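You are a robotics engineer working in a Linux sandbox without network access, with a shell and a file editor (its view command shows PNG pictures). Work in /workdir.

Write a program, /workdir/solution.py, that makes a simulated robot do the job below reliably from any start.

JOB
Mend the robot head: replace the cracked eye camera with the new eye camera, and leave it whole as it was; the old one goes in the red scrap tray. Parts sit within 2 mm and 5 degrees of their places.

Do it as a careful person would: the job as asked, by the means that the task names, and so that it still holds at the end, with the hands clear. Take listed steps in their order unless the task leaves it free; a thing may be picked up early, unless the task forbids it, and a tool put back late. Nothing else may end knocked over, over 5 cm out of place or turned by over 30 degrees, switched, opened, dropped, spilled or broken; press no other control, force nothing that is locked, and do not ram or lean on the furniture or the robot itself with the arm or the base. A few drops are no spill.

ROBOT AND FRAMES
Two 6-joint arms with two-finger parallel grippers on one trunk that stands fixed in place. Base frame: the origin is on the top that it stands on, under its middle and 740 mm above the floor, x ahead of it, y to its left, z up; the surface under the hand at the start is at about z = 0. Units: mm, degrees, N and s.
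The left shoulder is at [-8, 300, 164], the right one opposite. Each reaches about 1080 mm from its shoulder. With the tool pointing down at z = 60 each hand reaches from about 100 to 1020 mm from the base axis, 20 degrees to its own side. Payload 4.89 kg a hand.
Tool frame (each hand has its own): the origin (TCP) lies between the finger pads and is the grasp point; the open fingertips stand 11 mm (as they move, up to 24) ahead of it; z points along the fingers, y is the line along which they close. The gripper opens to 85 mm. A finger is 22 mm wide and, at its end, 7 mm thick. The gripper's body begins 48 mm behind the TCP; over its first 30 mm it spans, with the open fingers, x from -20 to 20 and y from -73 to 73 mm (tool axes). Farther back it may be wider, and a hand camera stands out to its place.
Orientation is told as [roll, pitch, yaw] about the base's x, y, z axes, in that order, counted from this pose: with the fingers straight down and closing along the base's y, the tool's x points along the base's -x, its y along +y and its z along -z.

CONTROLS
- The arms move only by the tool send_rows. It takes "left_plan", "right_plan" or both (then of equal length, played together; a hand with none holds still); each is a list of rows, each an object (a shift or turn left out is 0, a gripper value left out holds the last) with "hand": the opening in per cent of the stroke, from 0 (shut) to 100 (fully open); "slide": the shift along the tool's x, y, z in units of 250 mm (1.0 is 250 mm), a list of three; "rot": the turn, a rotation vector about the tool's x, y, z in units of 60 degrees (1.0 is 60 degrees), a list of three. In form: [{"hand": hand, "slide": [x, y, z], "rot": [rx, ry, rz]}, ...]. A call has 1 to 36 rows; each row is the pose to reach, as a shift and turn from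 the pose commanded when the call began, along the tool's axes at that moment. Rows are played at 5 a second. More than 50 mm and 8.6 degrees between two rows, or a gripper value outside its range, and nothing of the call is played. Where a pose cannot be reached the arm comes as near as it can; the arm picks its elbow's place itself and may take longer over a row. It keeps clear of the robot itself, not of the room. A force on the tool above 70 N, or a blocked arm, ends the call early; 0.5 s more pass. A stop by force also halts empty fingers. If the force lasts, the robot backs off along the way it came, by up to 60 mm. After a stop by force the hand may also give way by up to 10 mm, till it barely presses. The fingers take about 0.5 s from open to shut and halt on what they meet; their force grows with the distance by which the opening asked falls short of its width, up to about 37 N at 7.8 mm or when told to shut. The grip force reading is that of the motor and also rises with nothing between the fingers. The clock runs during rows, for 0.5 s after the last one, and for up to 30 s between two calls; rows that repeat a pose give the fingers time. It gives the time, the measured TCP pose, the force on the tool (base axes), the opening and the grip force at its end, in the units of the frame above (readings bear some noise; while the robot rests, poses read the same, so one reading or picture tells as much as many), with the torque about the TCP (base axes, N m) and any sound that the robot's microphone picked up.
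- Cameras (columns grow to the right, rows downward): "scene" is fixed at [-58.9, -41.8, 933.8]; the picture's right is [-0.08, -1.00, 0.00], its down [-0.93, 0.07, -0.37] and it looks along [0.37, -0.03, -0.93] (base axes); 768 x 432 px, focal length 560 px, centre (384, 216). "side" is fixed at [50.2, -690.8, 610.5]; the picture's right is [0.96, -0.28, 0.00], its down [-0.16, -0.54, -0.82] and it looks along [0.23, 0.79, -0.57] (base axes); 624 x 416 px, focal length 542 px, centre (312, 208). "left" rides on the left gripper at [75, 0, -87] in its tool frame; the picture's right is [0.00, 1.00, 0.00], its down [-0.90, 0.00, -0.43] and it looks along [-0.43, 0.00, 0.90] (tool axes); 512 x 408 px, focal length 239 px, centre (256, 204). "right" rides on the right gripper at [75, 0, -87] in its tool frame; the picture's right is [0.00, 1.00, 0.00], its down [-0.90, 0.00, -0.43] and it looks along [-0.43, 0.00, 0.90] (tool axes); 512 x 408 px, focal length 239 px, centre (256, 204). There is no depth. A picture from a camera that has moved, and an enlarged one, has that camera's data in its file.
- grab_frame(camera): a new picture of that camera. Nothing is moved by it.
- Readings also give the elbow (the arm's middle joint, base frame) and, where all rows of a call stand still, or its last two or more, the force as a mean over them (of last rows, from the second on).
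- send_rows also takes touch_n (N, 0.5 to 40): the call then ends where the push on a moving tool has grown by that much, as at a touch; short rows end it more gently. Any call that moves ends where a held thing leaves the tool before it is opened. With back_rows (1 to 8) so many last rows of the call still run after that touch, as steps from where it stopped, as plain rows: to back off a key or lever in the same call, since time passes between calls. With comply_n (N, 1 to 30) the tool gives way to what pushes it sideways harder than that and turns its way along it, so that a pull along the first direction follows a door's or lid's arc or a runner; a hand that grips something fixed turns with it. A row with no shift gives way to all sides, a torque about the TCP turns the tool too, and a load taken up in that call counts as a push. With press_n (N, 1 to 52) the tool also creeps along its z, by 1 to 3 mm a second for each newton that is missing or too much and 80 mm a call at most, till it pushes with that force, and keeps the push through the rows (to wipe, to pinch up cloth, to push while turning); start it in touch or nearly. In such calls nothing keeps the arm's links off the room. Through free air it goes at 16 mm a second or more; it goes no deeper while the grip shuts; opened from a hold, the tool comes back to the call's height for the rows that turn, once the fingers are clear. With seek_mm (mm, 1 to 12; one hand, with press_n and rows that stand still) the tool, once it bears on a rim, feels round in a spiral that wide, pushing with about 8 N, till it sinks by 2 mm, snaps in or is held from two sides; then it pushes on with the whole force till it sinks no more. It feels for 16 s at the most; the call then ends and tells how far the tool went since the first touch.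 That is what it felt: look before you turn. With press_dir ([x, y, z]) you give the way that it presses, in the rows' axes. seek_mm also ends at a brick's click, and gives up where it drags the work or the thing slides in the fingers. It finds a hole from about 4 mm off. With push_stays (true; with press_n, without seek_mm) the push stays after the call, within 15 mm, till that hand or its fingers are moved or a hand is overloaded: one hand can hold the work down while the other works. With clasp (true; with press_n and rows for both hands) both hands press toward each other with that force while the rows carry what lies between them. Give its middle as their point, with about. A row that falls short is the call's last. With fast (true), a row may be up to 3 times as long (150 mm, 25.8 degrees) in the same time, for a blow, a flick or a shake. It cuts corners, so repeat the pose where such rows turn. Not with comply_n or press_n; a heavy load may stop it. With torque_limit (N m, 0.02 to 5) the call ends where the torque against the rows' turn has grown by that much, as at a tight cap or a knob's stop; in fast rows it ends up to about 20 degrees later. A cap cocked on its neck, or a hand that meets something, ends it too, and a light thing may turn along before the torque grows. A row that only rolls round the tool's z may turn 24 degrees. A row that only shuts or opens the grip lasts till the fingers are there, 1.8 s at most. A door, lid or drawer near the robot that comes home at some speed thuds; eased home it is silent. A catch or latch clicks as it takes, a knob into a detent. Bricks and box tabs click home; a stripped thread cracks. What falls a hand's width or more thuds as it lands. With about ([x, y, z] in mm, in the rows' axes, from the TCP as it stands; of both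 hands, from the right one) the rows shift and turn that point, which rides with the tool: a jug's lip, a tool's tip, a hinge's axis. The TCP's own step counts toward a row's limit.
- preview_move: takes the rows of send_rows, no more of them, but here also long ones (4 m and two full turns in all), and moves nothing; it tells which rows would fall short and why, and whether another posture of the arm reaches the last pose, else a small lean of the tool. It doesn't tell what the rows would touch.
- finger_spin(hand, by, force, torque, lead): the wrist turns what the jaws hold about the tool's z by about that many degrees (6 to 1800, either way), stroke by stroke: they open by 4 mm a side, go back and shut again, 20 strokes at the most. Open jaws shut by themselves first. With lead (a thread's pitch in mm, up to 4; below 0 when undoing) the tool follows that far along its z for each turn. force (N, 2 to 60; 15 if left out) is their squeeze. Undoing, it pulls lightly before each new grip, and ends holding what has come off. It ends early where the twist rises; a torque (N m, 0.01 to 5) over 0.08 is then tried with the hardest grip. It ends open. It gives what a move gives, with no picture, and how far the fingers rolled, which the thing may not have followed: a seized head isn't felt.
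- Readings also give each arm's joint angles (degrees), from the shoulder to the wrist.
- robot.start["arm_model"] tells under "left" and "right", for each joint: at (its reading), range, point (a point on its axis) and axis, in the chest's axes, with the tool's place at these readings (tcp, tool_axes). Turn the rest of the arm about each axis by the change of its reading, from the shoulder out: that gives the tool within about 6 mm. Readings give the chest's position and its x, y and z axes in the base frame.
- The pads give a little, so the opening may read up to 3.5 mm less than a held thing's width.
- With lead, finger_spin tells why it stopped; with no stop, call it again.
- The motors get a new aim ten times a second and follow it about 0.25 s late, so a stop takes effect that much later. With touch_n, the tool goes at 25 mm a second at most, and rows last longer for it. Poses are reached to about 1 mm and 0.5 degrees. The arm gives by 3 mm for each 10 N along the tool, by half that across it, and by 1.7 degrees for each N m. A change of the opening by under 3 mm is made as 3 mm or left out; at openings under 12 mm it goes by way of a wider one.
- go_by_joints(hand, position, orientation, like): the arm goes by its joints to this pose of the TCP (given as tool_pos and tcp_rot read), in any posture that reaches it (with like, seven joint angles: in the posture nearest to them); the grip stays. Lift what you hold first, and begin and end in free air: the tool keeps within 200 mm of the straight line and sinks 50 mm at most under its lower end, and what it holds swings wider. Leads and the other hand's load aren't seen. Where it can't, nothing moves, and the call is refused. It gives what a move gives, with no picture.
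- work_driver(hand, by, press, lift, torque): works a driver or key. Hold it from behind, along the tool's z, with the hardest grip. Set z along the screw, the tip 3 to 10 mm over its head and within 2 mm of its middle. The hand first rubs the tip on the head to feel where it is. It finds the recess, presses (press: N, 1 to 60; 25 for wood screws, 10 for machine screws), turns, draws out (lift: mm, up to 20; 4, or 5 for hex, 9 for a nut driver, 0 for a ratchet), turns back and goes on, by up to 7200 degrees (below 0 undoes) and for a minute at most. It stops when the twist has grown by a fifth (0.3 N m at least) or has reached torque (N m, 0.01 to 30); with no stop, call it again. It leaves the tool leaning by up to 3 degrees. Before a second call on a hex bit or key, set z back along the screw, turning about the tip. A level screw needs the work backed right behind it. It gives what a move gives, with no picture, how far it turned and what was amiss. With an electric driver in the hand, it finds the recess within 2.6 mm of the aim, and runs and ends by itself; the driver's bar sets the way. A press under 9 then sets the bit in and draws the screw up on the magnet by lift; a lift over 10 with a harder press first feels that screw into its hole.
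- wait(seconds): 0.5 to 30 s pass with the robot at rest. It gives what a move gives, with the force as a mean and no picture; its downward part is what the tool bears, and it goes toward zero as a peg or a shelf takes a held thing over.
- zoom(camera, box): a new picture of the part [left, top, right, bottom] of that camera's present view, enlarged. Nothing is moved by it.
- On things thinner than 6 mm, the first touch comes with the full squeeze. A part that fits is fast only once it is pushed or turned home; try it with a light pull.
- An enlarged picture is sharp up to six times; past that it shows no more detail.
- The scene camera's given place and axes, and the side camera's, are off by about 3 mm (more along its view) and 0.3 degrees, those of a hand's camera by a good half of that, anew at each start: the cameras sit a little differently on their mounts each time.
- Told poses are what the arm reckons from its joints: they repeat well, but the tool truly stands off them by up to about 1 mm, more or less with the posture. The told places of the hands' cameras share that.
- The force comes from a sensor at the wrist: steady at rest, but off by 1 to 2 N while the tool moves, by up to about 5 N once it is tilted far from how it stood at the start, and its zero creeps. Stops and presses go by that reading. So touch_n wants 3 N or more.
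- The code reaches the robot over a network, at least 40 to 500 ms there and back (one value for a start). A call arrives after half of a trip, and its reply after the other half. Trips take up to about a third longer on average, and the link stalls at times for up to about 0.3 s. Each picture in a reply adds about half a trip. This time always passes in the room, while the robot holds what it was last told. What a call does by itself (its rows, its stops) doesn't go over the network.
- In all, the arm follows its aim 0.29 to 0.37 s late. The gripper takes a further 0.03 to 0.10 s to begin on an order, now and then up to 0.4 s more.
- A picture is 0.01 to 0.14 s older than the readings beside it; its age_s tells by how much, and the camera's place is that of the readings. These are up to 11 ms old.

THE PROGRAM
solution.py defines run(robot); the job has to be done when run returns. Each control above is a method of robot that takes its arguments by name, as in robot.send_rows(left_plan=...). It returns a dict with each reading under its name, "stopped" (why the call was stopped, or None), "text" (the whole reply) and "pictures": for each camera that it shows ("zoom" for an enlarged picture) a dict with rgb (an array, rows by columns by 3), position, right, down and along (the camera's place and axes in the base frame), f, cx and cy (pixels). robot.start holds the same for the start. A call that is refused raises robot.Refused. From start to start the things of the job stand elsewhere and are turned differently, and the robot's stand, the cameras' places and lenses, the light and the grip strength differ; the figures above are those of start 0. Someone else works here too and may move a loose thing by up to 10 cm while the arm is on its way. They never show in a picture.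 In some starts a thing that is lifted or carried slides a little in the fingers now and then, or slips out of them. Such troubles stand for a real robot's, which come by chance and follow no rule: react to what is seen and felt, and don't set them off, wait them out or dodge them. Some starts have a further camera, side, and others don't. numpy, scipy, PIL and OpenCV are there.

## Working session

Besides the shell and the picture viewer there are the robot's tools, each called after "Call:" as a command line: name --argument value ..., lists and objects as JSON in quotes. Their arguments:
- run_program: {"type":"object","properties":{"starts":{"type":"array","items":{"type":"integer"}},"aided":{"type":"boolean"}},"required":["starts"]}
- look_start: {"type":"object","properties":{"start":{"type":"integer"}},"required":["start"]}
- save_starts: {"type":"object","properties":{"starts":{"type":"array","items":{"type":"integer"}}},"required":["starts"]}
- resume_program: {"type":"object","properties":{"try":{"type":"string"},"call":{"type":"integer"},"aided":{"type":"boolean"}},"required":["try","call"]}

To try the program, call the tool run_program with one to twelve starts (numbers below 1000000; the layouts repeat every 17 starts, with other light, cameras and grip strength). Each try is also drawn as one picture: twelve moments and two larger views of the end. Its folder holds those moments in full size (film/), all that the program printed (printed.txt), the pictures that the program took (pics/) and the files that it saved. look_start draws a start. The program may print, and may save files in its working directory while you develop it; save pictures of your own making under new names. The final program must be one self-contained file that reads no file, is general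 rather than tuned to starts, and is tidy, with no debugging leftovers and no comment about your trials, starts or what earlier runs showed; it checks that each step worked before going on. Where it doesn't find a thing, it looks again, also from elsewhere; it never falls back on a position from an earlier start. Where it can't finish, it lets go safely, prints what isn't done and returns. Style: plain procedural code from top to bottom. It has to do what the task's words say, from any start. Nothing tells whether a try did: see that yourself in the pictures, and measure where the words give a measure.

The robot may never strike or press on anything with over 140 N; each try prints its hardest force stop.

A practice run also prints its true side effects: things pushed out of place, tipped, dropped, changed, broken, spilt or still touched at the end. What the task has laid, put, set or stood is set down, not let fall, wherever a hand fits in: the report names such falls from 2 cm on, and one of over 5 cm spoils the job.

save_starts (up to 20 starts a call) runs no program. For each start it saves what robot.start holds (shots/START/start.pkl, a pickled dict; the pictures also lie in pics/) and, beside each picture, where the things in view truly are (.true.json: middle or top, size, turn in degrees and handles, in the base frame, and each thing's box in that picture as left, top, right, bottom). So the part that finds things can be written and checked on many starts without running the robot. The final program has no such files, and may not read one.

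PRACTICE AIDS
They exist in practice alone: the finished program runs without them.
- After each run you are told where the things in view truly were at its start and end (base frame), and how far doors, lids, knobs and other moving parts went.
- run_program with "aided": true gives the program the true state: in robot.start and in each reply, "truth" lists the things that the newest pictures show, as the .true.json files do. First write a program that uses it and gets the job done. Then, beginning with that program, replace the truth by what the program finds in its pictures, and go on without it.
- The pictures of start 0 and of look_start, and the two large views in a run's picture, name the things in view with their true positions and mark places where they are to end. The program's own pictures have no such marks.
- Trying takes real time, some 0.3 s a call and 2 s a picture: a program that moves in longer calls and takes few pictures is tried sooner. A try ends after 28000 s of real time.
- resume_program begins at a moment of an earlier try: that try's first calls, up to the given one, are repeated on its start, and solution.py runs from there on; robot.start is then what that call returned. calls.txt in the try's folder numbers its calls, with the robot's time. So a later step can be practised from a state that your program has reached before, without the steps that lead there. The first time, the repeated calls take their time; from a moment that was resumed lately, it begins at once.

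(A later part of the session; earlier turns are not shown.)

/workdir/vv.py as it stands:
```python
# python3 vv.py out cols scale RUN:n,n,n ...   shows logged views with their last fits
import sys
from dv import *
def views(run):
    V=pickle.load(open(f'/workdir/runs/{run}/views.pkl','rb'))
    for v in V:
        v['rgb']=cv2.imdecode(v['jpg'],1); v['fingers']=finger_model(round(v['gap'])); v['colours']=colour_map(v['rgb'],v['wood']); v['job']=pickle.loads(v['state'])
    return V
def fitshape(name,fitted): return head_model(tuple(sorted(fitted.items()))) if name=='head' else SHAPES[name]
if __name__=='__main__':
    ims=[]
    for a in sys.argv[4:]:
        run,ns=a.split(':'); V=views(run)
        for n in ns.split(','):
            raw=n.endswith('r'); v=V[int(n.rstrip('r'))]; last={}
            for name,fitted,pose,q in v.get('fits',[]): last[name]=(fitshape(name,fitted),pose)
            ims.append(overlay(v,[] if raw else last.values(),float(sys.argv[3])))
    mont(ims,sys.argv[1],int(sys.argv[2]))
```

```bash
cd /workdir && cat src/a_geometry.py src/b_things.py
```

```text
"""Mend the robot head: take it apart, swap the cracked eye camera and put it together again.

The right arm does the work.  Every thing is a set of convex solids; it is found in the hand camera's
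pictures by its colours and then measured by its edges.  Lengths are in mm, poses are 4 x 4 matrices.
"""
import functools
import itertools
import types

import cv2
import numpy as np
from scipy import ndimage
from scipy.spatial import ConvexHull
from scipy.spatial.transform import Rotation

# ---------------------------------------------------------------- poses

UP = np.array([0.0, 0, 1])


def frame(place=(0, 0, 0), axes=np.eye(3)):
    pose = np.eye(4)
    pose[:3, :3], pose[:3, 3] = axes, place
    return pose


def shift(x, y, z):
    return frame((x, y, z))


def turn(axes, degrees):
    return frame(axes=Rotation.from_euler(axes, degrees, degrees=True).as_matrix())


def twist(step):
    """The pose of a shift (first three values) and a rotation vector in radians (last three)."""
    return frame(step[:3], Rotation.from_rotvec(step[3:]).as_matrix())


def untwist(pose):
    return np.r_[pose[:3, 3], Rotation.from_matrix(pose[:3, :3]).as_rotvec()]


def inverse(pose):
    return frame(-pose[:3, :3].T @ pose[:3, 3], pose[:3, :3].T)


def apply(pose, points):
    return np.asarray(points, float) @ pose[:3, :3].T + pose[:3, 3]


def norm(vectors):
    return np.linalg.norm(vectors, axis=-1)


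def unit(vectors):
    return vectors / np.maximum(norm(vectors), 1e-9)[..., None]


def apart(a, b):
    """Distance and angle (degrees) between two poses."""
    step = untwist(inverse(a) @ b)
    return norm(step[:3]), np.degrees(norm(step[3:]))


def tilt(pose):
    return np.degrees(np.arccos(np.clip(pose[2, 2], -1, 1)))


def heading(pose):
    return np.degrees(np.arctan2(pose[1, 0] - pose[0, 1], pose[0, 0] + pose[1, 1]))


# ---------------------------------------------------------------- shapes

WOOD, GREEN, RED, ORANGE, GOLD, BLUE, DARK, LIGHT, DIM, UNSEEN = range(10)


def rectangle(width, depth, front=0.0, back=0.0):
    """Outline of a rectangle whose front (-y) and back corners are rounded."""
    points = []
    for quarter, radius in enumerate((back, back, front, front)):
        middle = (np.array([width, depth]) / 2 - radius) * [(1, 1), (-1, 1), (-1, -1), (1, -1)][quarter]
        angles = np.radians(90 * quarter + np.linspace(0, 90, 7 if radius else 1))
        points += list(middle + radius * np.c_[np.cos(angles), np.sin(angles)])
    return np.array(points)


def circle(diameter):
    angles = np.radians(np.arange(0, 360, 15))
    return diameter / 2 * np.c_[np.cos(angles), np.sin(angles)]


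def solid(points, colour, trust=1.0):
    """A convex solid.  Its edges count in a fit with the weight trust."""
    hull = ConvexHull(points)
    edges = [(*sorted(set(hull.simplices[i]) & set(hull.simplices[j])), i, j)
             for i, others in enumerate(hull.neighbors) for j in others
             if i < j and hull.equations[i, :3] @ hull.equations[j, :3] < 0.9999]
    return dict(corners=np.array(points, float), colour=colour, trust=trust,
                faces=hull.simplices, normals=hull.equations[:, :3],
                planes=np.unique(hull.equations.round(5), axis=0),
                edges=[(a, b, hull.equations[i, :3], hull.equations[j, :3]) for a, b, i, j in edges])


def prism(outline, low, high, colour, at=np.eye(4), trust=1.0):
    points = [(x, y, z) for z in (low, high) for x, y in outline]
    return solid(apply(at, points), colour, trust)


def edge_points(solids, spacing):
    """Points along the solids' edges, each with its direction, its two faces' normals and a weight."""
    rows = []
    for body in solids:
        for a, b, first, second in body['edges']:
            start, along = body['corners'][a], body['corners'][b] - body['corners'][a]
            count = int(np.ceil(norm(along) / spacing)) if norm(along) > 0.6 and body['trust'] else 0
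            rows += [(*(start + along * (k + 0.5) / count), *unit(along), *first, *second,
                      body['trust'] * norm(along) / spacing / count) for k in range(count)]
    rows = np.array(rows).reshape(-1, 13)
    return dict(points=rows[:, :3], along=rows[:, 3:6], first=rows[:, 6:9], second=rows[:, 9:12],
                weight=rows[:, 12])


def skin_points(shape, count):
    """Points spread over the outer faces, each with its normal and colour; rare colours get more of them."""
    dice, rows = np.random.default_rng(0), []
    for body in shape['solids']:
        corners = body['corners'][body['faces']]
        area = norm(np.cross(corners[:, 1] - corners[:, 0], corners[:, 2] - corners[:, 0])) / 2
        faces = dice.choice(len(area), int(area.sum() / shape['radius'] ** 2 * 3 * count) + 1, p=area / area.sum())
        points = np.einsum('nk,nkj->nj', dice.dirichlet(np.ones(3), len(faces)), corners[faces])
        rows.append(np.c_[points, body['normals'][faces], np.full(len(faces), body['colour'])])
    rows = dice.permutation(np.vstack(rows))
    rows = rows[distance_to(rows[:, :3] + 0.05 * rows[:, 3:6], shape, np.eye(4)) > 0.02]
    groups = [rows[rows[:, 6] == colour] for colour in np.unique(rows[:, 6])]
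    shares = np.array([len(group) for group in groups]) ** 0.6
    rows = np.vstack([group[:int(count * share / shares.sum())] for group, share in zip(groups, shares)])
    rows = dice.permutation(rows)
    return dict(skin=rows[:, :3], normals=rows[:, 3:6], colours=rows[:, 6].astype(int))


def model(solids, spacing=None):
    """A shape made of solids; with a spacing also the points by which it is found and measured."""
    corners = np.vstack([body['corners'] for body in solids])
    middle = (corners.min(0) + corners.max(0)) / 2
    shape = dict(solids=solids, corners=corners, middle=middle, radius=norm(corners - middle).max())
    if spacing:
        shape.update(edge_points(solids, spacing), **skin_points(shape, 300 * spacing))
    return shape


def hidden(points, eye, shape, pose):
    """Which points the shape at that pose hides from the eye."""
    points, eye = apply(inverse(pose), points), apply(inverse(pose), eye)
    rays, length = unit(eye - points), norm(eye - points)
    covered = np.zeros(len(points), bool)
    for body in shape['solids']:
        normals, offsets = body['planes'][:, :3], body['planes'][:, 3]
        height, slope = points @ normals.T + offsets + 0.04, rays @ normals.T
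        reach = -height / np.where(np.abs(slope) < 1e-9, 1e-9, slope)
        enter = np.where(slope <= -1e-9, reach, 0).max(1).clip(0)
        covered |= np.where(slope > -1e-9, reach, np.inf).min(1).clip(None, length) > enter
    return covered


def distance_to(points, shape, pose):
    """A lower bound of each point's distance to the shape at that pose; below zero inside it."""
    points = apply(inverse(pose), points)
    return np.min([(points @ body['planes'][:, :3].T + body['planes'][:, 3]).max(1)
                   for body in shape['solids']], axis=0)


# ---------------------------------------------------------------- the things of the job

# The head's frame lies on the table under the middle of the cap, with the snout toward -y.  The eye's frame
# lies in the middle of its body, the ear's at the root of its peg and the cap's in the middle of its rim.
FACING = turn('x', 90)
SEATS = {'cap': shift(0, 0, 71.7),
         'left ear': shift(33, 22, 112.2), 'right ear': shift(-33, 22, 112.2),
         'left eye': shift(21, -28, 92.4), 'right eye': shift(-21, -28, 92.4)}
KNOB = shift(0, -12, 40)
NODDING = shift(0, -13, -1) @ turn('x', 32.5)  # An eye that stands on its blades may tip onto the rim of its lens.


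def mirrored(half):
    return [(side * x, *rest) for side in (-1, 1) for x, *rest in half]


def eye_solids(cracked):
    solids = [prism(rectangle(23.6, 17.4), -11.2, 11.2, DARK), prism(circle(17.3), 8.7, 20.9, DARK, FACING)]
    solids += [prism(rectangle(1.3, 8.8), -19.4, -11.2, GOLD, shift(x, 0, 0)) for x in (-6.5, 6.5)]
    if cracked:
        cross = [prism(rectangle(14.6, 2.1), 11.4, 11.5, LIGHT, turn('z', angle), 0.3) for angle in (-41, 41)]
        return solids + cross + [prism(rectangle(19.2, 14.5), 11.2, 11.4, RED),
                                 prism(circle(12.9), 20.9, 21.1, LIGHT, FACING, 0)]
    return solids + [prism(circle(12.9), 20.9, 21.1, BLUE, FACING), prism(circle(6.1), 21.1, 21.2, DARK, FACING)]


def ear_solids():
    patch = mirrored([(8.15, 5.35), (8.15, 11.6), (0.35, 30.3)])
    return [prism(mirrored([(14.7, 0), (14.7, 12.1), (2.1, 40.7)]), -6.15, 6.15, DARK, FACING),
            prism(patch, 6.15, 6.35, ORANGE, FACING), prism(patch, -6.35, -6.15, ORANGE, FACING),
            prism(rectangle(8.9, 5.85), -12.2, 0, DARK)]


def cap_solids():
    knob = [(x, y, z) for diameter, z in ((40, 0), (40, 17), (36.5, 19.6)) for x, y in circle(diameter)]
    solids = [prism(rectangle(104, 92, 15, 26), 0, 40, LIGHT), solid(apply(KNOB, knob), DARK),
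              prism(rectangle(98, 86, 12, 23), -0.1, 0, DIM)]
    for side in (-1, 1):
        solids += [prism(circle(18.7), 39.8, 40.1, DARK, shift(33 * side, 22, 0)),
                   prism(rectangle(24, 1.2), 31, 34, ORANGE, shift(21 * side, -46.6, 0), 0.3)]
    return solids


def base_solids():
    snout = mirrored([(x, y, z) for x, y in ((26.7, -46), (19.5, -101)) for z in (50.8, 70.3)])
    solids = [prism(rectangle(129.8, 133, 13, 13), 0, 11.5, DARK, shift(0, -7.6, 0), 0.5),
              prism(circle(60), 11.5, 34.4, DARK, trust=0),
              prism(rectangle(103.5, 91.5, 14, 25.6), 34.4, 71.5, DARK, trust=0.5),
              solid(snout, LIGHT, 0.2), prism(rectangle(15, 8), 64, 72, DARK, shift(0, -98, 0), 0),
              prism(rectangle(44, 30), 71.5, 73.3, GREEN, shift(0, 2, 0)),
              prism(rectangle(12, 12), 73.3, 74.8, DARK, shift(0, 2, 0))]
    for side in (-1, 1):
        post, socket = shift(33 * side, 22, 0), shift(21 * side, -28, 0)
        solids += [prism(circle(18.3), 71.5, 111.8, DARK, post), prism(rectangle(9.3, 6.3), 111.8, 112, DARK, post),
                   prism(rectangle(24, 18), 71.5, 81.2, LIGHT, socket)]
        solids += [prism(rectangle(1.9, 9.4), 81.2, 81.3, DARK, socket @ shift(x, 0, 0)) for x in (-6.5, 6.5)]
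    return solids


def board_solids():
    return [prism(rectangle(109.5, 95), 0, 10.6, GREEN, shift(0, -2.7, 0)),
            prism(rectangle(26, 20), 10.6, 19.8, LIGHT, shift(0, -8, 0)),
            prism(rectangle(110, 5), 0, 26.5, LIGHT, shift(0, 47.3, 0))]


def tray_solids():
    solids = [prism(rectangle(118, 88, 8, 8), 0, 4, RED, trust=0)]
    for quarter, (length, out) in enumerate([(62, 50), (47, 65)] * 2):
        wall = mirrored([(length - inset, out - inset - depth, z)
                         for inset, z in ((5, 0), (0, 28)) for depth in (0, 3)])
        solids.append(solid(apply(turn('z', 90 * quarter), wall), RED))
    return solids


def leaflet_solids():
    sheet = mirrored([(210, y + back, z) for y, z in ((-96.5, 0), (46, 265)) for back in (0, 3)])
    return [solid(sheet, LIGHT), solid(mirrored([(200, -90, 0), (200, 0, 170), (200, 96.5, 0)]), LIGHT, 0)]


def moved_solids(solids, pose):
    return [solid(apply(pose, body['corners']), body['colour'], body['trust']) for body in solids]


EAR, CAP = model(ear_solids(), 2), model(cap_solids(), 4)
GOOD_EYE, CRACKED_EYE = model(eye_solids(False), 2), model(eye_solids(True), 2)
SHAPES = {'left ear': EAR, 'right ear': EAR, 'cap': CAP, 'new eye': GOOD_EYE, 'sound eye': GOOD_EYE,
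          'cracked eye': CRACKED_EYE, 'board': model(board_solids(), 4), 'tray': model(tray_solids(), 4),
          'leaflet': model(leaflet_solids(), 6)}


@functools.cache
def head_model(fitted):
    """The head with the given (part, seat) pairs in place."""
    solids = base_solids()
    for part, seat in fitted:
        solids += moved_solids(SHAPES[part]['solids'], SEATS[seat])
    return model(solids, 4)


# ---------------------------------------------------------------- the gripper


def tip_reach(gap):
    """How far the fingertips stand ahead of the TCP at this opening."""
    return np.sqrt(57 ** 2 - (gap / 2 - 5) ** 2) - 32


@functools.cache
def finger_model(gap):
    """What the gripper hides from its own camera, a little enlarged."""
    tip, inner = tip_reach(gap), gap / 2
    solids = [prism(circle(80), -142, -65, DARK)]
    for side in (-1, 1):
        links = ((inner + 3, tip - 38), (inner + 22, tip - 32), (inner + 34, tip - 50), (66, -70), (5, -70))
        solids += [prism(rectangle(24.5, 8.4), tip - 39, tip + 1.2, DARK, shift(0, side * (inner + 3.7), 0)),
                   prism(rectangle(18, 10), tip - 60, tip - 4, DARK, shift(0, side * (inner + 10), 0)),
                   solid(mirrored([(21, side * y, z) for y, z in links]), DARK)]
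    return model(solids)
```

```bash
cd /workdir && cat src/e_arm.py; cat t6.py hook.py
```

```text
# ---------------------------------------------------------------- the arm

DOWN = frame(axes=np.diag([-1.0, 1, -1]))
SHOULDER = np.array([60.0, -420, 164])
CEILING, BACK_WALL = 262, 612
OPEN_SPACE, LEFT_PARK = (300, -220), (440, 300, CEILING)
ROBOT = model([prism(circle(110), 0, 900, DARK), prism(rectangle(90, 50), 0, 110, DARK, shift(40, 0, 0)),
               prism(rectangle(160, 290), 0, 230, DARK, shift(60, 355, 0)),
               prism(circle(160), 0, 100, DARK, shift(60, -420, 0))])
# Points of the hand, and how far each has to stay from the axis of the upper arm.
HAND = np.array([(0, 0, 0, 111), (0, 0, -60, 138), (0, 0, -120, 150), (75, 0, -87, 101)])
# What a grasp is good for: to put the part into its seat, to stand it upright, or only to move it.
READY, STANDABLE, MOVABLE = range(3)

job = types.SimpleNamespace()


class Mishap(Exception):
    """A step went otherwise than planned; it may be tried again after a new look."""


def tool_at(place, yaw):
    return shift(*place) @ turn('z', yaw) @ DOWN


def raised(pose, by):
    return shift(0, 0, by) @ pose


def at_height(pose, height):
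    return raised(pose, max(height - pose[2, 3], 0))


def read_tool(hand='right'):
    return shift(*job.reading[hand + '_tool_pos']) @ turn('xyz', job.reading[hand + '_tcp_rot']) @ DOWN


def read_force():
    return np.array(job.reading['right_wrist_force'], float)


def read_gap():
    return float(np.clip(job.reading['right_finger_gap'], 0, 85))


def posture(tool):
    """The right arm at this tool pose: is it in reach and clear of itself, its wrist's yaw, spheres round its links."""
    along = tool[:3, 2]
    wrist = tool[:3, 3] - 242 * along - SHOULDER
    swing = np.arctan2(wrist[1], wrist[0]) - np.arcsin(min(135 / norm(wrist[:2]), 1))
    out, side = np.array([np.cos(swing), np.sin(swing), 0]), np.array([-np.sin(swing), np.cos(swing), 0])
    pitch = np.arctan2(-along @ out, -along[2])
    link = np.cos(pitch) * out - np.sin(pitch) * UP
    knuckle = wrist - 100 * link - 135 * side
    span = np.clip(norm(knuckle), 40, 816)
    lift = np.arctan2(knuckle @ out, knuckle[2]) - np.arccos((425 ** 2 + span ** 2 - 392 ** 2) / (850 * span))
    elbow = 425 * (np.sin(lift) * out + np.cos(lift) * UP)
    roll = np.degrees(np.arctan2(tool[:3, 0] @ np.cross(link, along), -tool[:3, 0] @ link))
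    shares = np.linspace(0, 1, 12)[:, None]
    upper_arm = np.vstack([-164 * shares * UP, 135 * shares * side, 135 * side + shares * elbow])
    hand = np.vstack([apply(tool, HAND[:, :3]) - SHOULDER, wrist - 100 * link])
    within = (norm(wrist[:2]) > 150 and 135 < span < 790 and lift > np.radians(-88)
              and abs(along @ side) < 0.93 and abs(roll) < 165
              and np.all(norm(hand[:, None] - upper_arm).min(1) > [*HAND[:, 3], 138])
              and norm((SHOULDER + upper_arm[-1])[:2] - (-60, 0)) > 75)
    centres = [wrist, wrist + 15 * link, wrist - 100 * link, knuckle + 60 * side,
               *(knuckle + share * (elbow - knuckle) for share in (0, 0.15, 0.3, 0.5))]
    return within, np.degrees(swing) - roll, np.c_[SHOULDER + np.array(centres), np.full(8, 62)]


@functools.cache
def gripper_spheres(gap):
    """The gripper as spheres (x, y, z, radius) in the tool's frame: the fingers bare, the rest with room to spare."""
    tip, inner = tip_reach(gap), gap / 2
    half = [(inner + y, x, tip - z, 0)
            for x in np.linspace(-11, 11, 7) for y in (0, 3.5, 7) for z in (0, 4, 9, 16, 26)]
    half += [(inner + 13.5, x, tip - z, 0) for x in (-7.5, 0, 7.5) for z in (6, 10, 16, 26)]
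    half += [(inner + 13, 0, tip - 42, 17), (inner + 18, 0, tip - 58, 25), (20, 0, -68, 30)]
    half += [(inner / 4 + 42, x, -66, 27) for x in (-6, 6)]
    bulk = [(0, 0, -92, 50), (0, 0, -130, 52), (0, 0, -180, 57), (81, 0, -100, 34), (52, 0, -115, 24)]
    return np.vstack([np.array(mirrored(half))[:, [1, 0, 2, 3]], bulk])


def spheres_at(tool, gap):
    local = gripper_spheres(round(gap))
    return np.vstack([np.c_[apply(tool, local[:, :3]), local[:, 3]], posture(tool)[2]])


def clearance(spheres, obstacles):
    """The least distance of the spheres to the obstacles, the table and whatever else stands about."""
    points, radius = spheres[:, :3], spheres[:, 3]
    free = [points[:, 2], BACK_WALL - points[:, 0], wall_distance(points) + 0.3 * points[:, 2]]
    least = (np.array(free) - radius).min()
    for shape, pose in obstacles:
        near = norm(points - apply(pose, shape['middle'])) < shape['radius'] + radius + 30
        if near.any():
            least = min(least, (distance_to(points[near], shape, pose) - radius[near]).min())
    return least


def kind_of(part):
    return part.split()[-1]


def shape_of(name):
    return head_model(tuple(sorted(job.fitted.items()))) if name == 'head' else SHAPES[name]


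def things(*without):
    return [(shape_of(name), pose) for name, pose in job.places.items() if name not in without]


def lost(part):
    return part not in job.fitted and part not in job.places and part != job.held


def only(name):
    return [(SHAPES[name], job.places[name])] if name in job.places else []


def carried(tool):
    return [(SHAPES[job.held], tool @ job.grip)] if job.held else []


def between(start, goal, step):
    """Poses from start to goal: a straight line, turning the way that the wrist can."""
    ends = []
    for tool in (start, goal):
        lean = unit(np.cross(-UP, tool[:3, 2])) * np.arccos(np.clip(-tool[2, 2], -1, 1))
        yaw, wrist_yaw = heading(twist(np.r_[0, 0, 0, -lean]) @ tool @ DOWN), posture(tool)[1]
        ends.append(np.r_[tool[:3, 3], lean, wrist_yaw + (yaw - wrist_yaw + 180) % 360 - 180])
    change = ends[1] - ends[0]
    count = int(max(norm(change[:3]) / step, (np.degrees(norm(change[3:6])) + abs(change[6])) / 8)) + 1
    return [twist(end[:6]) @ turn('z', end[6]) @ DOWN for end in np.linspace(*ends, count + 1)[1:]]


def rows_for(poses, start, gap=None):
    rows, last = [], np.zeros(3)
    for pose in poses:
        step = untwist(inverse(start) @ pose)
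        last = min((step[3:] + rounds * 2 * np.pi * unit(step[3:]) for rounds in (0, -1, 1)),
                   key=lambda rotation: norm(rotation - last))
        rows.append(dict(slide=(step[:3] / 250).tolist(), rot=(np.degrees(last) / 60).tolist()))
        if gap is not None:
            rows[-1]['hand'] = float(np.clip(gap / 0.85, 0, 100))
    return rows


def follow_aim(goal, free):
    """Keeps track of the commanded pose, from which rows count: a Kalman filter fed by readings in free air."""
    spread = np.eye(6)
    spread[:3, 3:] = np.cross(goal[:3, 3] - job.aim[:3, 3], np.eye(3))
    job.aim, job.doubt = goal, spread @ job.doubt @ spread.T + np.diag([0.002] * 3 + [1e-8] * 3)
    if free:
        tool = read_tool()
        miss = np.r_[tool[:3, 3] - goal[:3, 3], untwist(tool @ inverse(goal))[3:]]
        gain = job.doubt @ np.linalg.inv(job.doubt + np.diag([0.1] * 3 + [0.0025 ** 2] * 3))
        job.aim, job.doubt = displaced(goal, gain @ miss), job.doubt - gain @ job.doubt


def reset_aim():
    job.aim, job.doubt = read_tool(), np.diag([4.0] * 3 + [0.005 ** 2] * 3)


def play(poses, gap=None, free=True, **options):
    """Plays the poses in one call.  Tells whether it ran to its end; raises if the held part is gone."""
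    job.reading = job.robot.send_rows(right_plan=rows_for(poses, job.aim, gap), **options)
    job.sounds += ''.join(line for line in job.reading['text'].splitlines() if line.startswith('heard'))
    miss, angle = apart(read_tool(), poses[-1])
    ended = not job.reading['stopped'] and 'out of reach' not in job.reading['text']
    if ended and options.keys() <= {'touch_n'} and not (free and (miss > 4 or angle > 2)):
        follow_aim(poses[-1], free)
    else:
        reset_aim()
    if job.held and read_gap() < max(job.width - 5, job.width / 2):
        part, job.held, job.dropped = job.held, None, True
        job.last_seen[part] = job.aim[:3, 3]
        set_fingers(job.width + 6)
        raise Mishap(f'the {part} slipped out of the fingers')
    return ended


def move(goal, gap=None, step=40, free=True, **options):
    """Goes straight to the goal.  Tells whether it got there."""
    poses = between(job.aim, goal, step)
    for _ in range(len(poses) // 18):
        if not play(poses[:17], gap, free, **options):
            return False
        poses = poses[17:]
    return play(poses + [goal], gap, free, **options)


def set_fingers(gap, **options):
    play([job.aim] * 3, gap, free=False, **options)


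def reachable(poses):
    """Can the arm go from where it is through these poses without meeting the robot itself?"""
    if not all(posture(pose)[0] for pose in poses):
        return False
    path = [pose for a, b in zip([job.aim] + poses, poses) for pose in between(a, b, 150)]
    path = path[::-1][::len(path) // 36 + 1][::-1]
    return not any('fall short' in key for key in job.robot.preview_move(right_plan=rows_for(path, job.aim)))


def cruise_height(*tools):
    """The TCP's height at which the hand and its load, turned like these poses, pass over every thing."""
    tallest = max([apply(pose, shape['corners'])[:, 2].max() for shape, pose in things('leaflet')], default=CEILING)
    hang = 0
    for tool in tools:
        spheres = spheres_at(tool, 20)
        lows = [(spheres[:, 2] - spheres[:, 3]).min()]
        lows += [apply(pose, shape['corners'])[:, 2].min() for shape, pose in carried(tool)]
        hang = max(hang, tool[2, 3] - min(lows))
    return min(tallest + hang + 14, CEILING)


def way_is_clear(corners, obstacles, margin):
    """Do the hand and its load keep that far from the obstacles between these corners?"""
    for a, b in zip(corners, corners[1:]):
        for tool in between(a, b, 20):
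            load = [np.c_[apply(pose, shape['skin'][::5]), 0 * shape['colours'][::5]] for shape, pose in carried(tool)]
            if clearance(np.vstack([spheres_at(tool, read_gap()), *load]), obstacles) < margin:
                return False
    return True


def ways_to(goal):
    """Yields the corners of ways to the place over the goal: a load goes low if it can, else over every thing.

    Near the robot's own body or the leaflet the hand may have to go out to the middle of the table to turn.
    """
    height = max(cruise_height(job.aim, goal), min(goal[2, 3], job.aim[2, 3]))
    for low in np.arange(max(goal[2, 3], job.aim[2, 3]), height - 25, 25) if job.held else ():
        corners = [at_height(job.aim, low), at_height(goal, low)]
        if way_is_clear(corners, things(), 10):
            yield corners
            break
    last, middle = at_height(goal, height), (*OPEN_SPACE, height)
    for first in at_height(job.aim, height), at_height(job.aim @ shift(0, 0, -35), height):
        for detour in [], [frame(middle, first[:3, :3]), frame(middle, last[:3, :3])], [tool_at(middle, 20)]:
            if way_is_clear([first, *detour, last], only('leaflet'), 1):
                yield [first, *detour, last]
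        if first[2, 2] < -0.98 or job.aim[2, 3] > height - 10:
            break


def route(goal, *then):
    """The corners of a way to the place over the goal, from which the arm can go on to these poses; or None."""
    return next((corners for corners in ways_to(goal) if reachable([*corners, goal, *then])), None)


def first_reachable(choices, poses_of):
    """The first of the choices whose tool poses the arm can get to; or None."""
    refused = list(job.bumps)
    for choice in choices:
        poses = poses_of(choice)
        if not any(np.all(np.array(apart(pose, other)) < (25, 8)) for pose in poses[:2] for other in refused):
            if route(*poses):
                return choice
            refused.append(poses[0])
        if len(refused) > 30:
            break
    return None


def travel(goal, gap=None):
    """Goes up, across and down to the goal; wherever it is below the tallest thing it feels its way."""
    corners = route(goal)
    if corners is None:
        raise Mishap('the arm cannot get there')
    feeling = {'touch_n': 10} if corners[-1][2, 3] < cruise_height(job.aim, goal) - 20 else {}
    for number, corner in enumerate(corners):
        if max(apart(job.aim, corner)) > 1:
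            if not move(corner, gap if number else None, 30 if job.held else 45, **feeling):
                raise Mishap('the arm was stopped on its way')
    if goal[2, 3] < job.aim[2, 3] - 2:
        approach(goal, gap)


def approach(goal, gap=None):
    if not move(goal, gap, touch_n=7):
        job.bumps = job.bumps[-3:] + [goal]
        raise Mishap('the hand met something on its way down')


def park_left_arm():
    """Lowers the left hand and holds it out ahead, where neither it nor its shoulder is in the way of the right."""
    start = read_tool('left')
    corners, poses = [start, raised(start, CEILING - start[2, 3]), tool_at(LEFT_PARK, -90)], []
    for a, b in zip(corners, corners[1:]):
        count = int(max(np.array(apart(a, b)) / (35, 8))) + 1
        poses += [a @ twist(untwist(inverse(a) @ b) * (k + 1) / count) for k in range(count)] + [b]
    job.reading = job.robot.send_rows(left_plan=rows_for(poses, start) + rows_for(poses[-1:], start, 15))


import sys
from vv import *
for _f in sorted(glob.glob('/workdir/src/[e-i]_*.py')): exec(compile(open(_f).read(),_f,'exec'))
import vv
def setup(V,n):
    vars(job).clear(); vars(job).update(V[n]['job'])
if __name__=='__main__':
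  ims=[]
  for run,ns,part,drop in (('013_start14',[26,27,28],'new eye',0),('013_start14',list(range(35,42)),'new eye',0),('013_start9',[26,27,28],'right ear',0),('012_start3',[50,51,52],'cap',0),('013_start0',[10,11,12],'new eye',0),
        ('013_start7',[3,4,5,6],'new eye',0),('013_start7',[3,4,5,6],'left ear',0),('013_start7',[3,4,5,6],'left ear','left ear'),('013_start7',[3,4,5,6],'cap','cap'),('013_start1',[34,35],'cracked eye','cracked eye'),('013_start1',[34,35],'new eye',0)):
    V=views(run); setup(V,ns[-1]+1); W=[V[n] for n in ns]
    if ns[0]==3:
        for v in W: v['camera']=v['camera']@job.camera_offset
    job.places.pop(part,None)
    if drop: job.fitted.pop(drop)
    P,q=find_upright(SHAPES['leaflet'],V[:3],(70,-540),(640,400)); job.places['leaflet']=P
    job.bare[:]=False; job.wall[:]=False; map_table(V[:3])
    t=time.time(); pts=stray_points(SHAPES[part],W)
    print(run,part,drop,[(np.round(p).tolist(),round(float(s),2)) for p,s in pts[:5]],round(time.time()-t,1))
    m=np.nan_to_num(stray_map(SHAPES[part],W[1]))[1:-1,1:-1]; im=W[1]['rgb'].copy(); im[...,1]=np.clip(im[...,1]+m*400,0,255); ims.append(cv2.resize(im,None,fx=.75,fy=.75))
  mont(ims,'m1.png',4)


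# ======== development hook (not part of the final program)
import warnings; warnings.simplefilter('ignore'); import pickle as _pk, time as _tm, traceback as _tb
_LOG = open('log.txt', 'w'); _VIEWS = []; _T0 = _tm.time(); _print = print
def _s(T): return ' '.join(f'{x:.1f}' for x in np.r_[T[:3, 3], Rotation.from_matrix(T[:3, :3]).as_euler('xyz', degrees=True)])
def _v(x): return ' '.join(f'{a:.1f}' for a in x)
def _l(*a):
    _LOG.write(f"[{getattr(job, 'reading', {}).get('t', 0):.0f} c{_N[0]}] " + ' '.join(str(x) for x in a) + '\n'); _LOG.flush()
def print(*a):
    import sys
    if sys.exc_info()[0] not in (None, Mishap): _l(_tb.format_exc()); _print('BUG')
    _l('PRINT', *a); _print(f"t{job.reading['t']:.0f} c{_N[0]}", *a)
_N = [0]
class _Robot:
    def __init__(s, r): s.r = r; s.start = r.start; s.Refused = r.Refused
    def __getattr__(s, k):
        def f(**kw):
            if _N[0] > 1100: raise KeyboardInterrupt('too long')
            _N[0] += 1; out = getattr(s.r, k)(**kw)
            if 'truth' in out: job.truth = out['truth']
            if k == 'preview_move' and any('fall short' in q for q in out): _l('   preview:', out['text'][:120].replace('\n', ' | '))
            return out
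        return f
def _wrap(name, after=None, before=False):
    f = globals()[name]
    def g(*a, **k):
        if before: _l('>', name, *[x for x in a if isinstance(x, str)])
        r = f(*a, **k)
        if after: after(r, *a, **k)
        return r
    globals()[name] = g
def _play(poses, gap=None, free=True, _f=play, **o):
    try: return _f(poses, gap, free, **o)
    finally:
        r = job.reading; extra = [x for x in r['text'].splitlines() if not x.startswith(('left_', 'right_', 't:', 'chest', 'right joints'))]; extra = [x[:90] for x in extra]
        _l(f"   play n{len(poses)} {'' if free else 'C'} {o or ''} to {_s(poses[-1] @ DOWN)} err {_v(read_tool()[:3, 3] - poses[-1][:3, 3])} {apart(read_tool(), poses[-1])[1]:.1f}d F {_v(read_force())} T {' '.join(f'{x:.2f}' for x in r['right_torque'])} gap {r['right_finger_gap']}/{gap} {r['right_grip_force']}N", *extra)
play = _play
def _look(v, *a):
    _VIEWS.append(dict({k: x for k, x in v.items() if k not in ('fingers', 'colours', 'rgb')}, jpg=cv2.imencode('.png', v['rgb'])[1], gap=read_gap(), truth=getattr(job, 'truth', None), call=_N[0], wood=job.wood,
                       state=_pk.dumps({k: x for k, x in vars(job).items() if k not in ('robot', 'reading', 'truth', 'table_views')})))
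    v['n'] = len(_VIEWS) - 1
_wrap('look', _look)
def _name(shape): return next((n for n, s in SHAPES.items() if s is shape), 'head')
def _bf(r, shape, poses, views, *a, **k):
    if _IN[0]: return
    _l(f"  fit {_name(shape)} views {[v['n'] for v in views]} q {r[1]:.2f} -> {_s(r[0])} moved {_v(apart(r[0], poses[0]))}")
    for v in views: _VIEWS[v['n']].setdefault('fits', []).append((_name(shape), dict(job.fitted), r[0], r[1]))
_IN = [0]
_wrap('best_fit', _bf)
def _fl(shape, views, point, *a, _f=find_loose):
    _IN[0] = 1
    try: r = _f(shape, views, point, *a)
    finally: _IN[0] = 0
    _l('  loose at', _v(point)); _bf(r, shape, [r[0]], views); _bf(r, shape, [r[0]], views) if 0 else None
    return r
find_loose = _fl
_wrap('fit_with_mount', lambda r, *a: _l('  calib', _s(r[0]), 'offset', _v(untwist(r[1]) * [1, 1, 1, 57, 57, 57]), round(r[2], 2)))
_wrap('plan_grasp', lambda r, p, *a: r and _l('  grasp', p, 'use', r[4], 'width', r[2], 'gap', r[3], 'in part', _s(r[1] @ DOWN), 'lean', round(float(lean_of(r[0] @ r[1])))))
_wrap('measure_grip', lambda r: _l('  grip', _s(inverse(job.grip) @ DOWN)))
_wrap('stray_points', lambda r, *a: _l('  stray', [_v(p) + f' s{s:.2f}' for p, s in r[:5]]))
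for _n in ('survey', 'locate', 'examine', 'push_aside', 'pick_up', 'set_down', 'pull_out', 'put_in', 'make_handy', 'recover', 'tell_eyes_apart'): _wrap(_n, before=True)
_run = run
def run(robot):
    try: _run(_Robot(robot))
    except BaseException: _l(_tb.format_exc()); _print(_tb.format_exc()[-200:])
    finally: _pk.dump(_VIEWS, open('views.pkl', 'wb')); _print(f'calls {_N[0]} views {len(_VIEWS)} real {_tm.time() - _T0:.0f}s')

STEPS = [(w, globals()[f.__name__], *p) for w, f, *p in STEPS]
```

```bash
cd /workdir && cat src/f_looking.py
```

```text
# ---------------------------------------------------------------- looking about

TABLE_LOW, TABLE_HIGH, CELL = np.array([40, -600]), np.array([640, 480]), 10
CELLS = np.array([[(x, y, 0) for y in np.arange(TABLE_LOW[1] + CELL / 2, TABLE_HIGH[1], CELL)]
                  for x in np.arange(TABLE_LOW[0] + CELL / 2, TABLE_HIGH[0], CELL)])
SURVEYS = [[(265, -290, 0), (265, -70, 0), (265, 150, 0)],
           [(330, -400, 60), (330, -140, -50), (330, 100, 70), (300, 20, 140)]]
NEAR_VERTICAL = np.r_[3, 3, 1, np.radians([1.5, 1.5, 5])]


def look(point=None, size=None):
    """A view from the hand's camera; given a point, enlarged to so many mm round it."""
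    if point is None:
        picture = job.robot.grab_frame(camera='right')['pictures']['right']
    else:
        pixel, depth = project(dict(camera=read_tool() @ MOUNT, centre=np.array([256, 204]), f=239), point)
        half = np.clip(239 * size / depth / 2, 34, 204) * np.array([512 / 408, 1])
        pixel = np.clip(pixel, half, (512, 408) - half)
        box = np.r_[pixel - half, pixel + half].round().astype(int).tolist()
        picture = job.robot.zoom(camera='right', box=box)['pictures']['zoom']
    axes = Rotation.from_matrix(np.c_[picture['right'], picture['down'], picture['along']]).as_matrix()
    camera, rgb = frame(picture['position'], axes), np.ascontiguousarray(picture['rgb'])
    if job.wood is None:
        pixels = rgb[:230].reshape(-1, 3).astype(float)
        job.wood = np.median(pixels[pixels[:, 0] - pixels[:, 2] >= np.median(pixels[:, 0] - pixels[:, 2]) - 15], 0)
    return dict(rgb=rgb, colours=colour_map(rgb, job.wood), camera=camera @ job.camera_offset, f=picture['f'],
                centre=np.array([picture['cx'], picture['cy']]), tool=camera @ inverse(MOUNT),
                fingers=finger_model(round(read_gap())))


def look_at(shape, pose):
    return look(apply(pose, shape['middle']), 2.3 * shape['radius'] + 12)


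def viewpoint(point, yaw, height, slant=0.38, aside=0.0):
    """The tool pose at that height from which the camera sees the point a little before the fingers."""
    depth = height + 87 - point[2]
    return tool_at((*point[:2], height), yaw) @ shift(depth * slant - 75, depth * aside, 0)


def view_choices(point, height, earlier, cover):
    """Tool poses from which the point shows, the best first; it should show otherwise than in the earlier views."""
    now, spots, choices = posture(job.aim)[1], point + 12 * np.vstack([np.eye(3), -np.eye(3)[:2]]), []
    cover = [thing for thing in cover if distance_to(spots, *thing).min() < 150]
    for yaw, slant, aside in itertools.product(range(-150, 211, 15), (0.38, 0.1, 0.6), (0, -0.45, 0.45)):
        tool = viewpoint(point, yaw, height, slant, aside)
        within, wrist_yaw, _ = posture(tool)
        eye = (tool @ MOUNT)[:3, 3]
        if within and abs(wrist_yaw - yaw) < 1:
            covers = [*cover, (finger_model(round(read_gap()) if job.held else 85), tool), *carried(tool)]
            blind = np.any([hidden(spots, eye, *thing) for thing in covers], axis=0).mean()
            rays = [norm(unit(eye - point) - unit(view['camera'][:3, 3] - point)) for view in earlier]
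            turns = [apart(tool, view['tool'])[1] for view in earlier]
            cramped = max(250 - norm(tool[:2, 3] - SHOULDER[:2]), 0) + max(190 - norm(tool[:2, 3]), 0)
            choices.append((400 * blind - 500 * min(rays + [0.43]) - 2 * min(turns + [75]) + 2 * cramped
                            + abs(yaw - now) + 0.3 * abs(yaw - 20) + 300 * abs(slant - 0.38) + 200 * abs(aside), tool))
    for _, tool in sorted(choices, key=lambda choice: choice[0]):
        if clearance(spheres_at(tool, 85), things() + [(ROBOT, np.eye(4))]) > 8:
            yield tool


def look_around(point, size, heights, cover):
    """Views of the point, past the things that may cover it, from as many sides as there are heights."""
    views = []
    for height in heights:
        tool = first_reachable(view_choices(point, height, views, cover), lambda tool: [tool])
        if tool is not None:
            travel(tool, None if job.held else 85)
            views.append(look(point, size))
    return views


def views_of_head(size):
    return look_around(apply(job.places['head'], (0, -10, 100)), size, (CEILING, 205, 240, 205), [])


def table_colours(view):
    """The colour that the view shows at each cell of the table, known things left out."""
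    pixels, depth = project(view, CELLS)
    colours = colours_without(view, things() + carried(view['tool']) + [(ROBOT, np.eye(4))], 4)
    return np.where(depth > 1, colours_at(colours, pixels), UNSEEN)


def map_table(views):
    """Notes where the table is bare, and how far each cell lies from unknown things, small ones and large ones."""
    seen = np.array([table_colours(view) for view in views])
    job.bare = job.bare | (seen == WOOD).any(0)
    job.elbow_room = CELL * ndimage.distance_transform_edt(np.isin(seen, (WOOD, UNSEEN)).all(0))
    wall = ndimage.binary_opening(~job.bare & (seen != UNSEEN).any(0), np.ones((3, 3)))
    patches, _ = ndimage.label(wall)
    job.wall = (job.wall | (wall & (np.bincount(patches.ravel())[patches] > 60))) & ~job.bare
    job.wall[-1] = True
    job.room = CELL * (ndimage.distance_transform_edt(~job.wall) - ndimage.distance_transform_edt(job.wall))


def wall_distance(points):
    cells = ((points[:, :2] - TABLE_LOW) // CELL).astype(int).clip(0, np.array(job.room.shape) - 1)
    return job.room[cells[:, 0], cells[:, 1]]


def upright(pose):
    return shift(*pose[:2, 3], 0) @ turn('z', heading(pose))


def track(name, views, spread=RESTING, reaches=(4, 2.5, 1.5, 1), least=0.6):
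    """Measures a large thing anew near its last pose.  Tells whether it is there."""
    others = things(name) + carried(views[-1]['tool'])
    if name == 'head' and lost('cap'):
        others.append((CAP, job.places['head'] @ SEATS['cap']))  # It may have fallen back onto the head.
    pose, quality = best_fit(shape_of(name), [upright(job.places[name])], views, spread, reaches, others)
    if quality >= least:
        job.places[name] = pose
    return quality >= least


def track_part(part, least):
    """Measures a loose part anew from where the hand is.  Tells whether it is there."""
    shape, pose = SHAPES[part], job.places[part]
    poses = [pose, pose @ NODDING] if kind_of(part) == 'eye' and tilt(pose) < 8 else [pose]
    view = look(np.mean([apply(pose, shape['middle']) for pose in poses], axis=0), 2.3 * shape['radius'] + 20)
    pose, quality = best_fit(shape, poses, [view], NEAR_VERTICAL, (4, 3, 2, 1.3, 1), things(part))
    if quality >= least:
        job.places[part] = pose
    return quality >= least


def find_large(name, views):
    """Finds a large thing that stands upright in views of the table."""
    if name in job.places and track(name, views, reaches=(6, 4, 2.5, 2)):
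        return True
    pose, quality = find_upright(shape_of(name), views, (70, -540), (640, 400), carried(views[-1]['tool']))
    if quality > 0.55:
        job.places[name] = pose
    return quality > 0.55


def survey(thorough=False):
    """Looks over the table, from further places if need be, and finds the large things."""
    job.table_views = views = []
    for places in SURVEYS:
        tools = [tool_at((x, y, CEILING), yaw) for x, y, yaw in places]
        for tool in tools[::-1] if job.aim[1, 3] > -70 else tools:
            if route(tool):
                travel(tool, None if job.held else 85)
                views.append(look())
        if not views:
            continue
        found = {name: find_large(name, views) for name in ('head', 'tray', 'board', 'leaflet')}
        if found['head'] and found['tray'] and not thorough:
            break
    if not views:
        raise Mishap('the arm cannot get to a view of the table')
    map_table(views)
    for name in ('head', 'tray'):
        if not found[name]:
            raise Mishap(f'the {name} is not to be seen')


def calibrate():
    """Measures the head from several sides, and with it how the camera sits on its mount."""
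    views = views_of_head(165)
    pose, offset, support = fit_with_mount(shape_of('head'), upright(job.places['head']), views)
    if len(views) < 3 or support < 0.65:
        raise Mishap('the head could not be measured')
    job.places['head'], job.camera_offset = pose, job.camera_offset @ offset
    for view in job.table_views:
        view['camera'] = view['camera'] @ offset
    for name in ('tray', 'board'):
        find_large(name, job.table_views)


def stray_map(shape, view):
    """For each pixel, how much there is round it of the shape's colours that no known thing accounts for."""
    scale = view['f'] / (view['camera'][2, 3] - 30)
    seen = colours_without(view, [(ROBOT, np.eye(4)), *carried(view['tool']), *only('leaflet')], 2)[1:-1, 1:-1]
    stray = np.zeros(seen.shape, np.float32)
    telling = [colour for colour in np.unique(shape['colours']) if colour != LIGHT or shape is CAP]
    for colour in np.flatnonzero(AGREEMENT[telling].max(0) > 0.7):
        grey = colour in (DARK, DIM, LIGHT)
        explained = AGREEMENT[painted(view, things(), None if grey else colour), colour] > (0.4 if grey else 0.2)
        stray[(seen == colour) & ~grown(explained, round(2.5 * scale))] = 1 if grey else 3
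    patches, _ = ndimage.label(stray)
    stray[np.bincount(patches.ravel())[patches] > 5 * (shape['radius'] * scale) ** 2] = 0
    stray = cv2.blur(stray, (round(shape['radius'] * scale),) * 2)
    return np.pad(np.where(seen == UNSEEN, np.nan, stray), 1, constant_values=np.nan)


def stray_points(shape, views):
    """Places on the table or on the known things where such a shape may lie, each with a score; the best first."""
    tops = [apply(pose, thing['skin'][thing['normals'][:, 2] > 0.7]) for thing, pose in things('leaflet')]
    points = np.vstack([CELLS[(job.room > 0) & (CELLS[..., 0] < BACK_WALL - 20)], *tops]) + 0.45 * shape['radius'] * UP
    points = points[np.min([distance_to(points, *thing) for thing in things()], axis=0) > 4]
    amounts = np.array([colours_at(stray_map(shape, view), project(view, points)[0]) for view in views])
    points, amounts = points[(amounts > 0.1).any(0)], amounts[:, (amounts > 0.1).any(0)]
    for view, amount in zip(views, amounts):
        for thing in things():
            amount[hidden(points, view['camera'][:3, 3], *thing)] = np.nan
    scores = np.nansum(np.sqrt(amounts.clip(0, 1)) - 0.3, axis=0) / (np.isfinite(amounts).sum(0) + 0.5)
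    best = []
    for number in np.argsort(-scores):
        if scores[number] > 0.08 and all(norm(points[number] - other) > 1.3 * shape['radius'] for other, _ in best):
            best.append((points[number], scores[number]))
    return best


def free_seats(part, point):
    """The poses that the part would have in those empty seats of its kind that lie near the point."""
    seats = [job.places['head'] @ pose for seat, pose in SEATS.items()
             if kind_of(seat) == kind_of(part) and seat not in job.fitted.values()]
    return [seat for seat in seats if norm(apply(seat, SHAPES[part]['middle']) - point) < 1.3 * SHAPES[part]['radius']]


def examine(part, point):
    """Looks at the point from three sides for the part.  Tells whether it is there."""
    shape = SHAPES[part]
    height = max(cruise_height(tool_at(point, 0)), 170)
    views = look_around(point, 3.5 * shape['radius'], [height] * 3, things() + [(ROBOT, np.eye(4))])
    if len(views) < 2:
        return False
    for name in ('head', 'board', 'tray', 'leaflet'):
        if name in job.places and distance_to([point], shape_of(name), job.places[name])[0] < shape['radius']:
            track(name, views, NEAR_VERTICAL * (1, 1, 0.3, 0.1, 0.1, 0.2), (4, 2, 1.3), 0.7)
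    pose, quality = find_loose(shape, views, point, things(), free_seats(part, point))
    if quality > (0.66 if part == 'cap' else 0.74):
        job.places[part] = pose
    return part in job.places


def locate(part):
    """Finds a part that lies loose: in the last views of the table, in close views of the head, or in new ones."""
    hint, tried = job.last_seen.get(part, job.places.get('board', job.places['head'])[:3, 3]), []
    for attempt, least in enumerate((0.3, 0.2, 0.15)):
        if attempt == 2:
            survey(thorough=True)
        if part in job.places:
            return
        views = views_of_head(230) if attempt == 1 else job.table_views
        strays = [(point, score - norm((point - hint)[:2]) / 3000) for point, score in stray_points(SHAPES[part], views)
                  if score > least and all(norm(point - other) > 15 for other in tried)]
        for point, _ in sorted(strays, key=lambda stray: -stray[1])[:3]:
            if examine(part, point):
                return
            tried.append(point)
    raise Mishap(f'the {part} is not to be seen')


def lose_track(part):
    job.last_seen[part] = apply(job.places.pop(part), SHAPES[part]['middle'])
    return job.last_seen[part]


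def measure_head():
    if not track('head', [look(apply(job.places['head'], (0, -15, 95)), 150)]):
        raise Mishap('the head is not where it was')


def head_without(part):
    return head_model(tuple(sorted(pair for pair in job.fitted.items() if pair[0] != part))), job.places['head']


def check_seat(part):
    """Makes sure that the part shows in its seat."""
    seat = job.places['head'] @ SEATS[job.fitted[part]]
    view = look_at(SHAPES[part], seat)
    pose, quality = best_fit(SHAPES[part], [seat], [view], SEATED, (2, 1.3, 1), [head_without(part)])
    if quality < 0.6 or np.any(np.array(apart(pose, seat)) > (3, 5)):
        del job.fitted[part]
        job.last_seen[part] = seat[:3, 3]
        raise Mishap(f'the {part} is not in its seat')


def measure_grip():
    """Measures how the held part sits between the fingers.  If it cannot be made out, it must be taken anew."""
    shape = SHAPES[job.held]
    view = look_at(shape, read_tool() @ job.grip)
    spread = IN_HAND * (1, 1, 1, 1, 1, 8 if job.held == 'cap' else 1)
    tool = view['tool']

    def fitted(starts):
        return best_fit(shape, starts, [view], spread, (3, 2, 1.3, 1, 0.7), (), tool[:3, :3])

    pose, quality = fitted([tool @ job.grip])
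    if quality < 0.68:
        slid, better = fitted([tool @ shift(x, 0, 18 + z) @ turn('y', angle) @ shift(0, 0, -18) @ job.grip
                               for x in (-4, 0, 4) for z in (-4, 0, 4, 8) for angle in (-20, 0, 20)])
        if better > quality + 0.15:
            pose, quality = slid, better
    if quality < 0.5:
        job.use = MOVABLE
    else:
        job.grip = inverse(tool) @ pose
```

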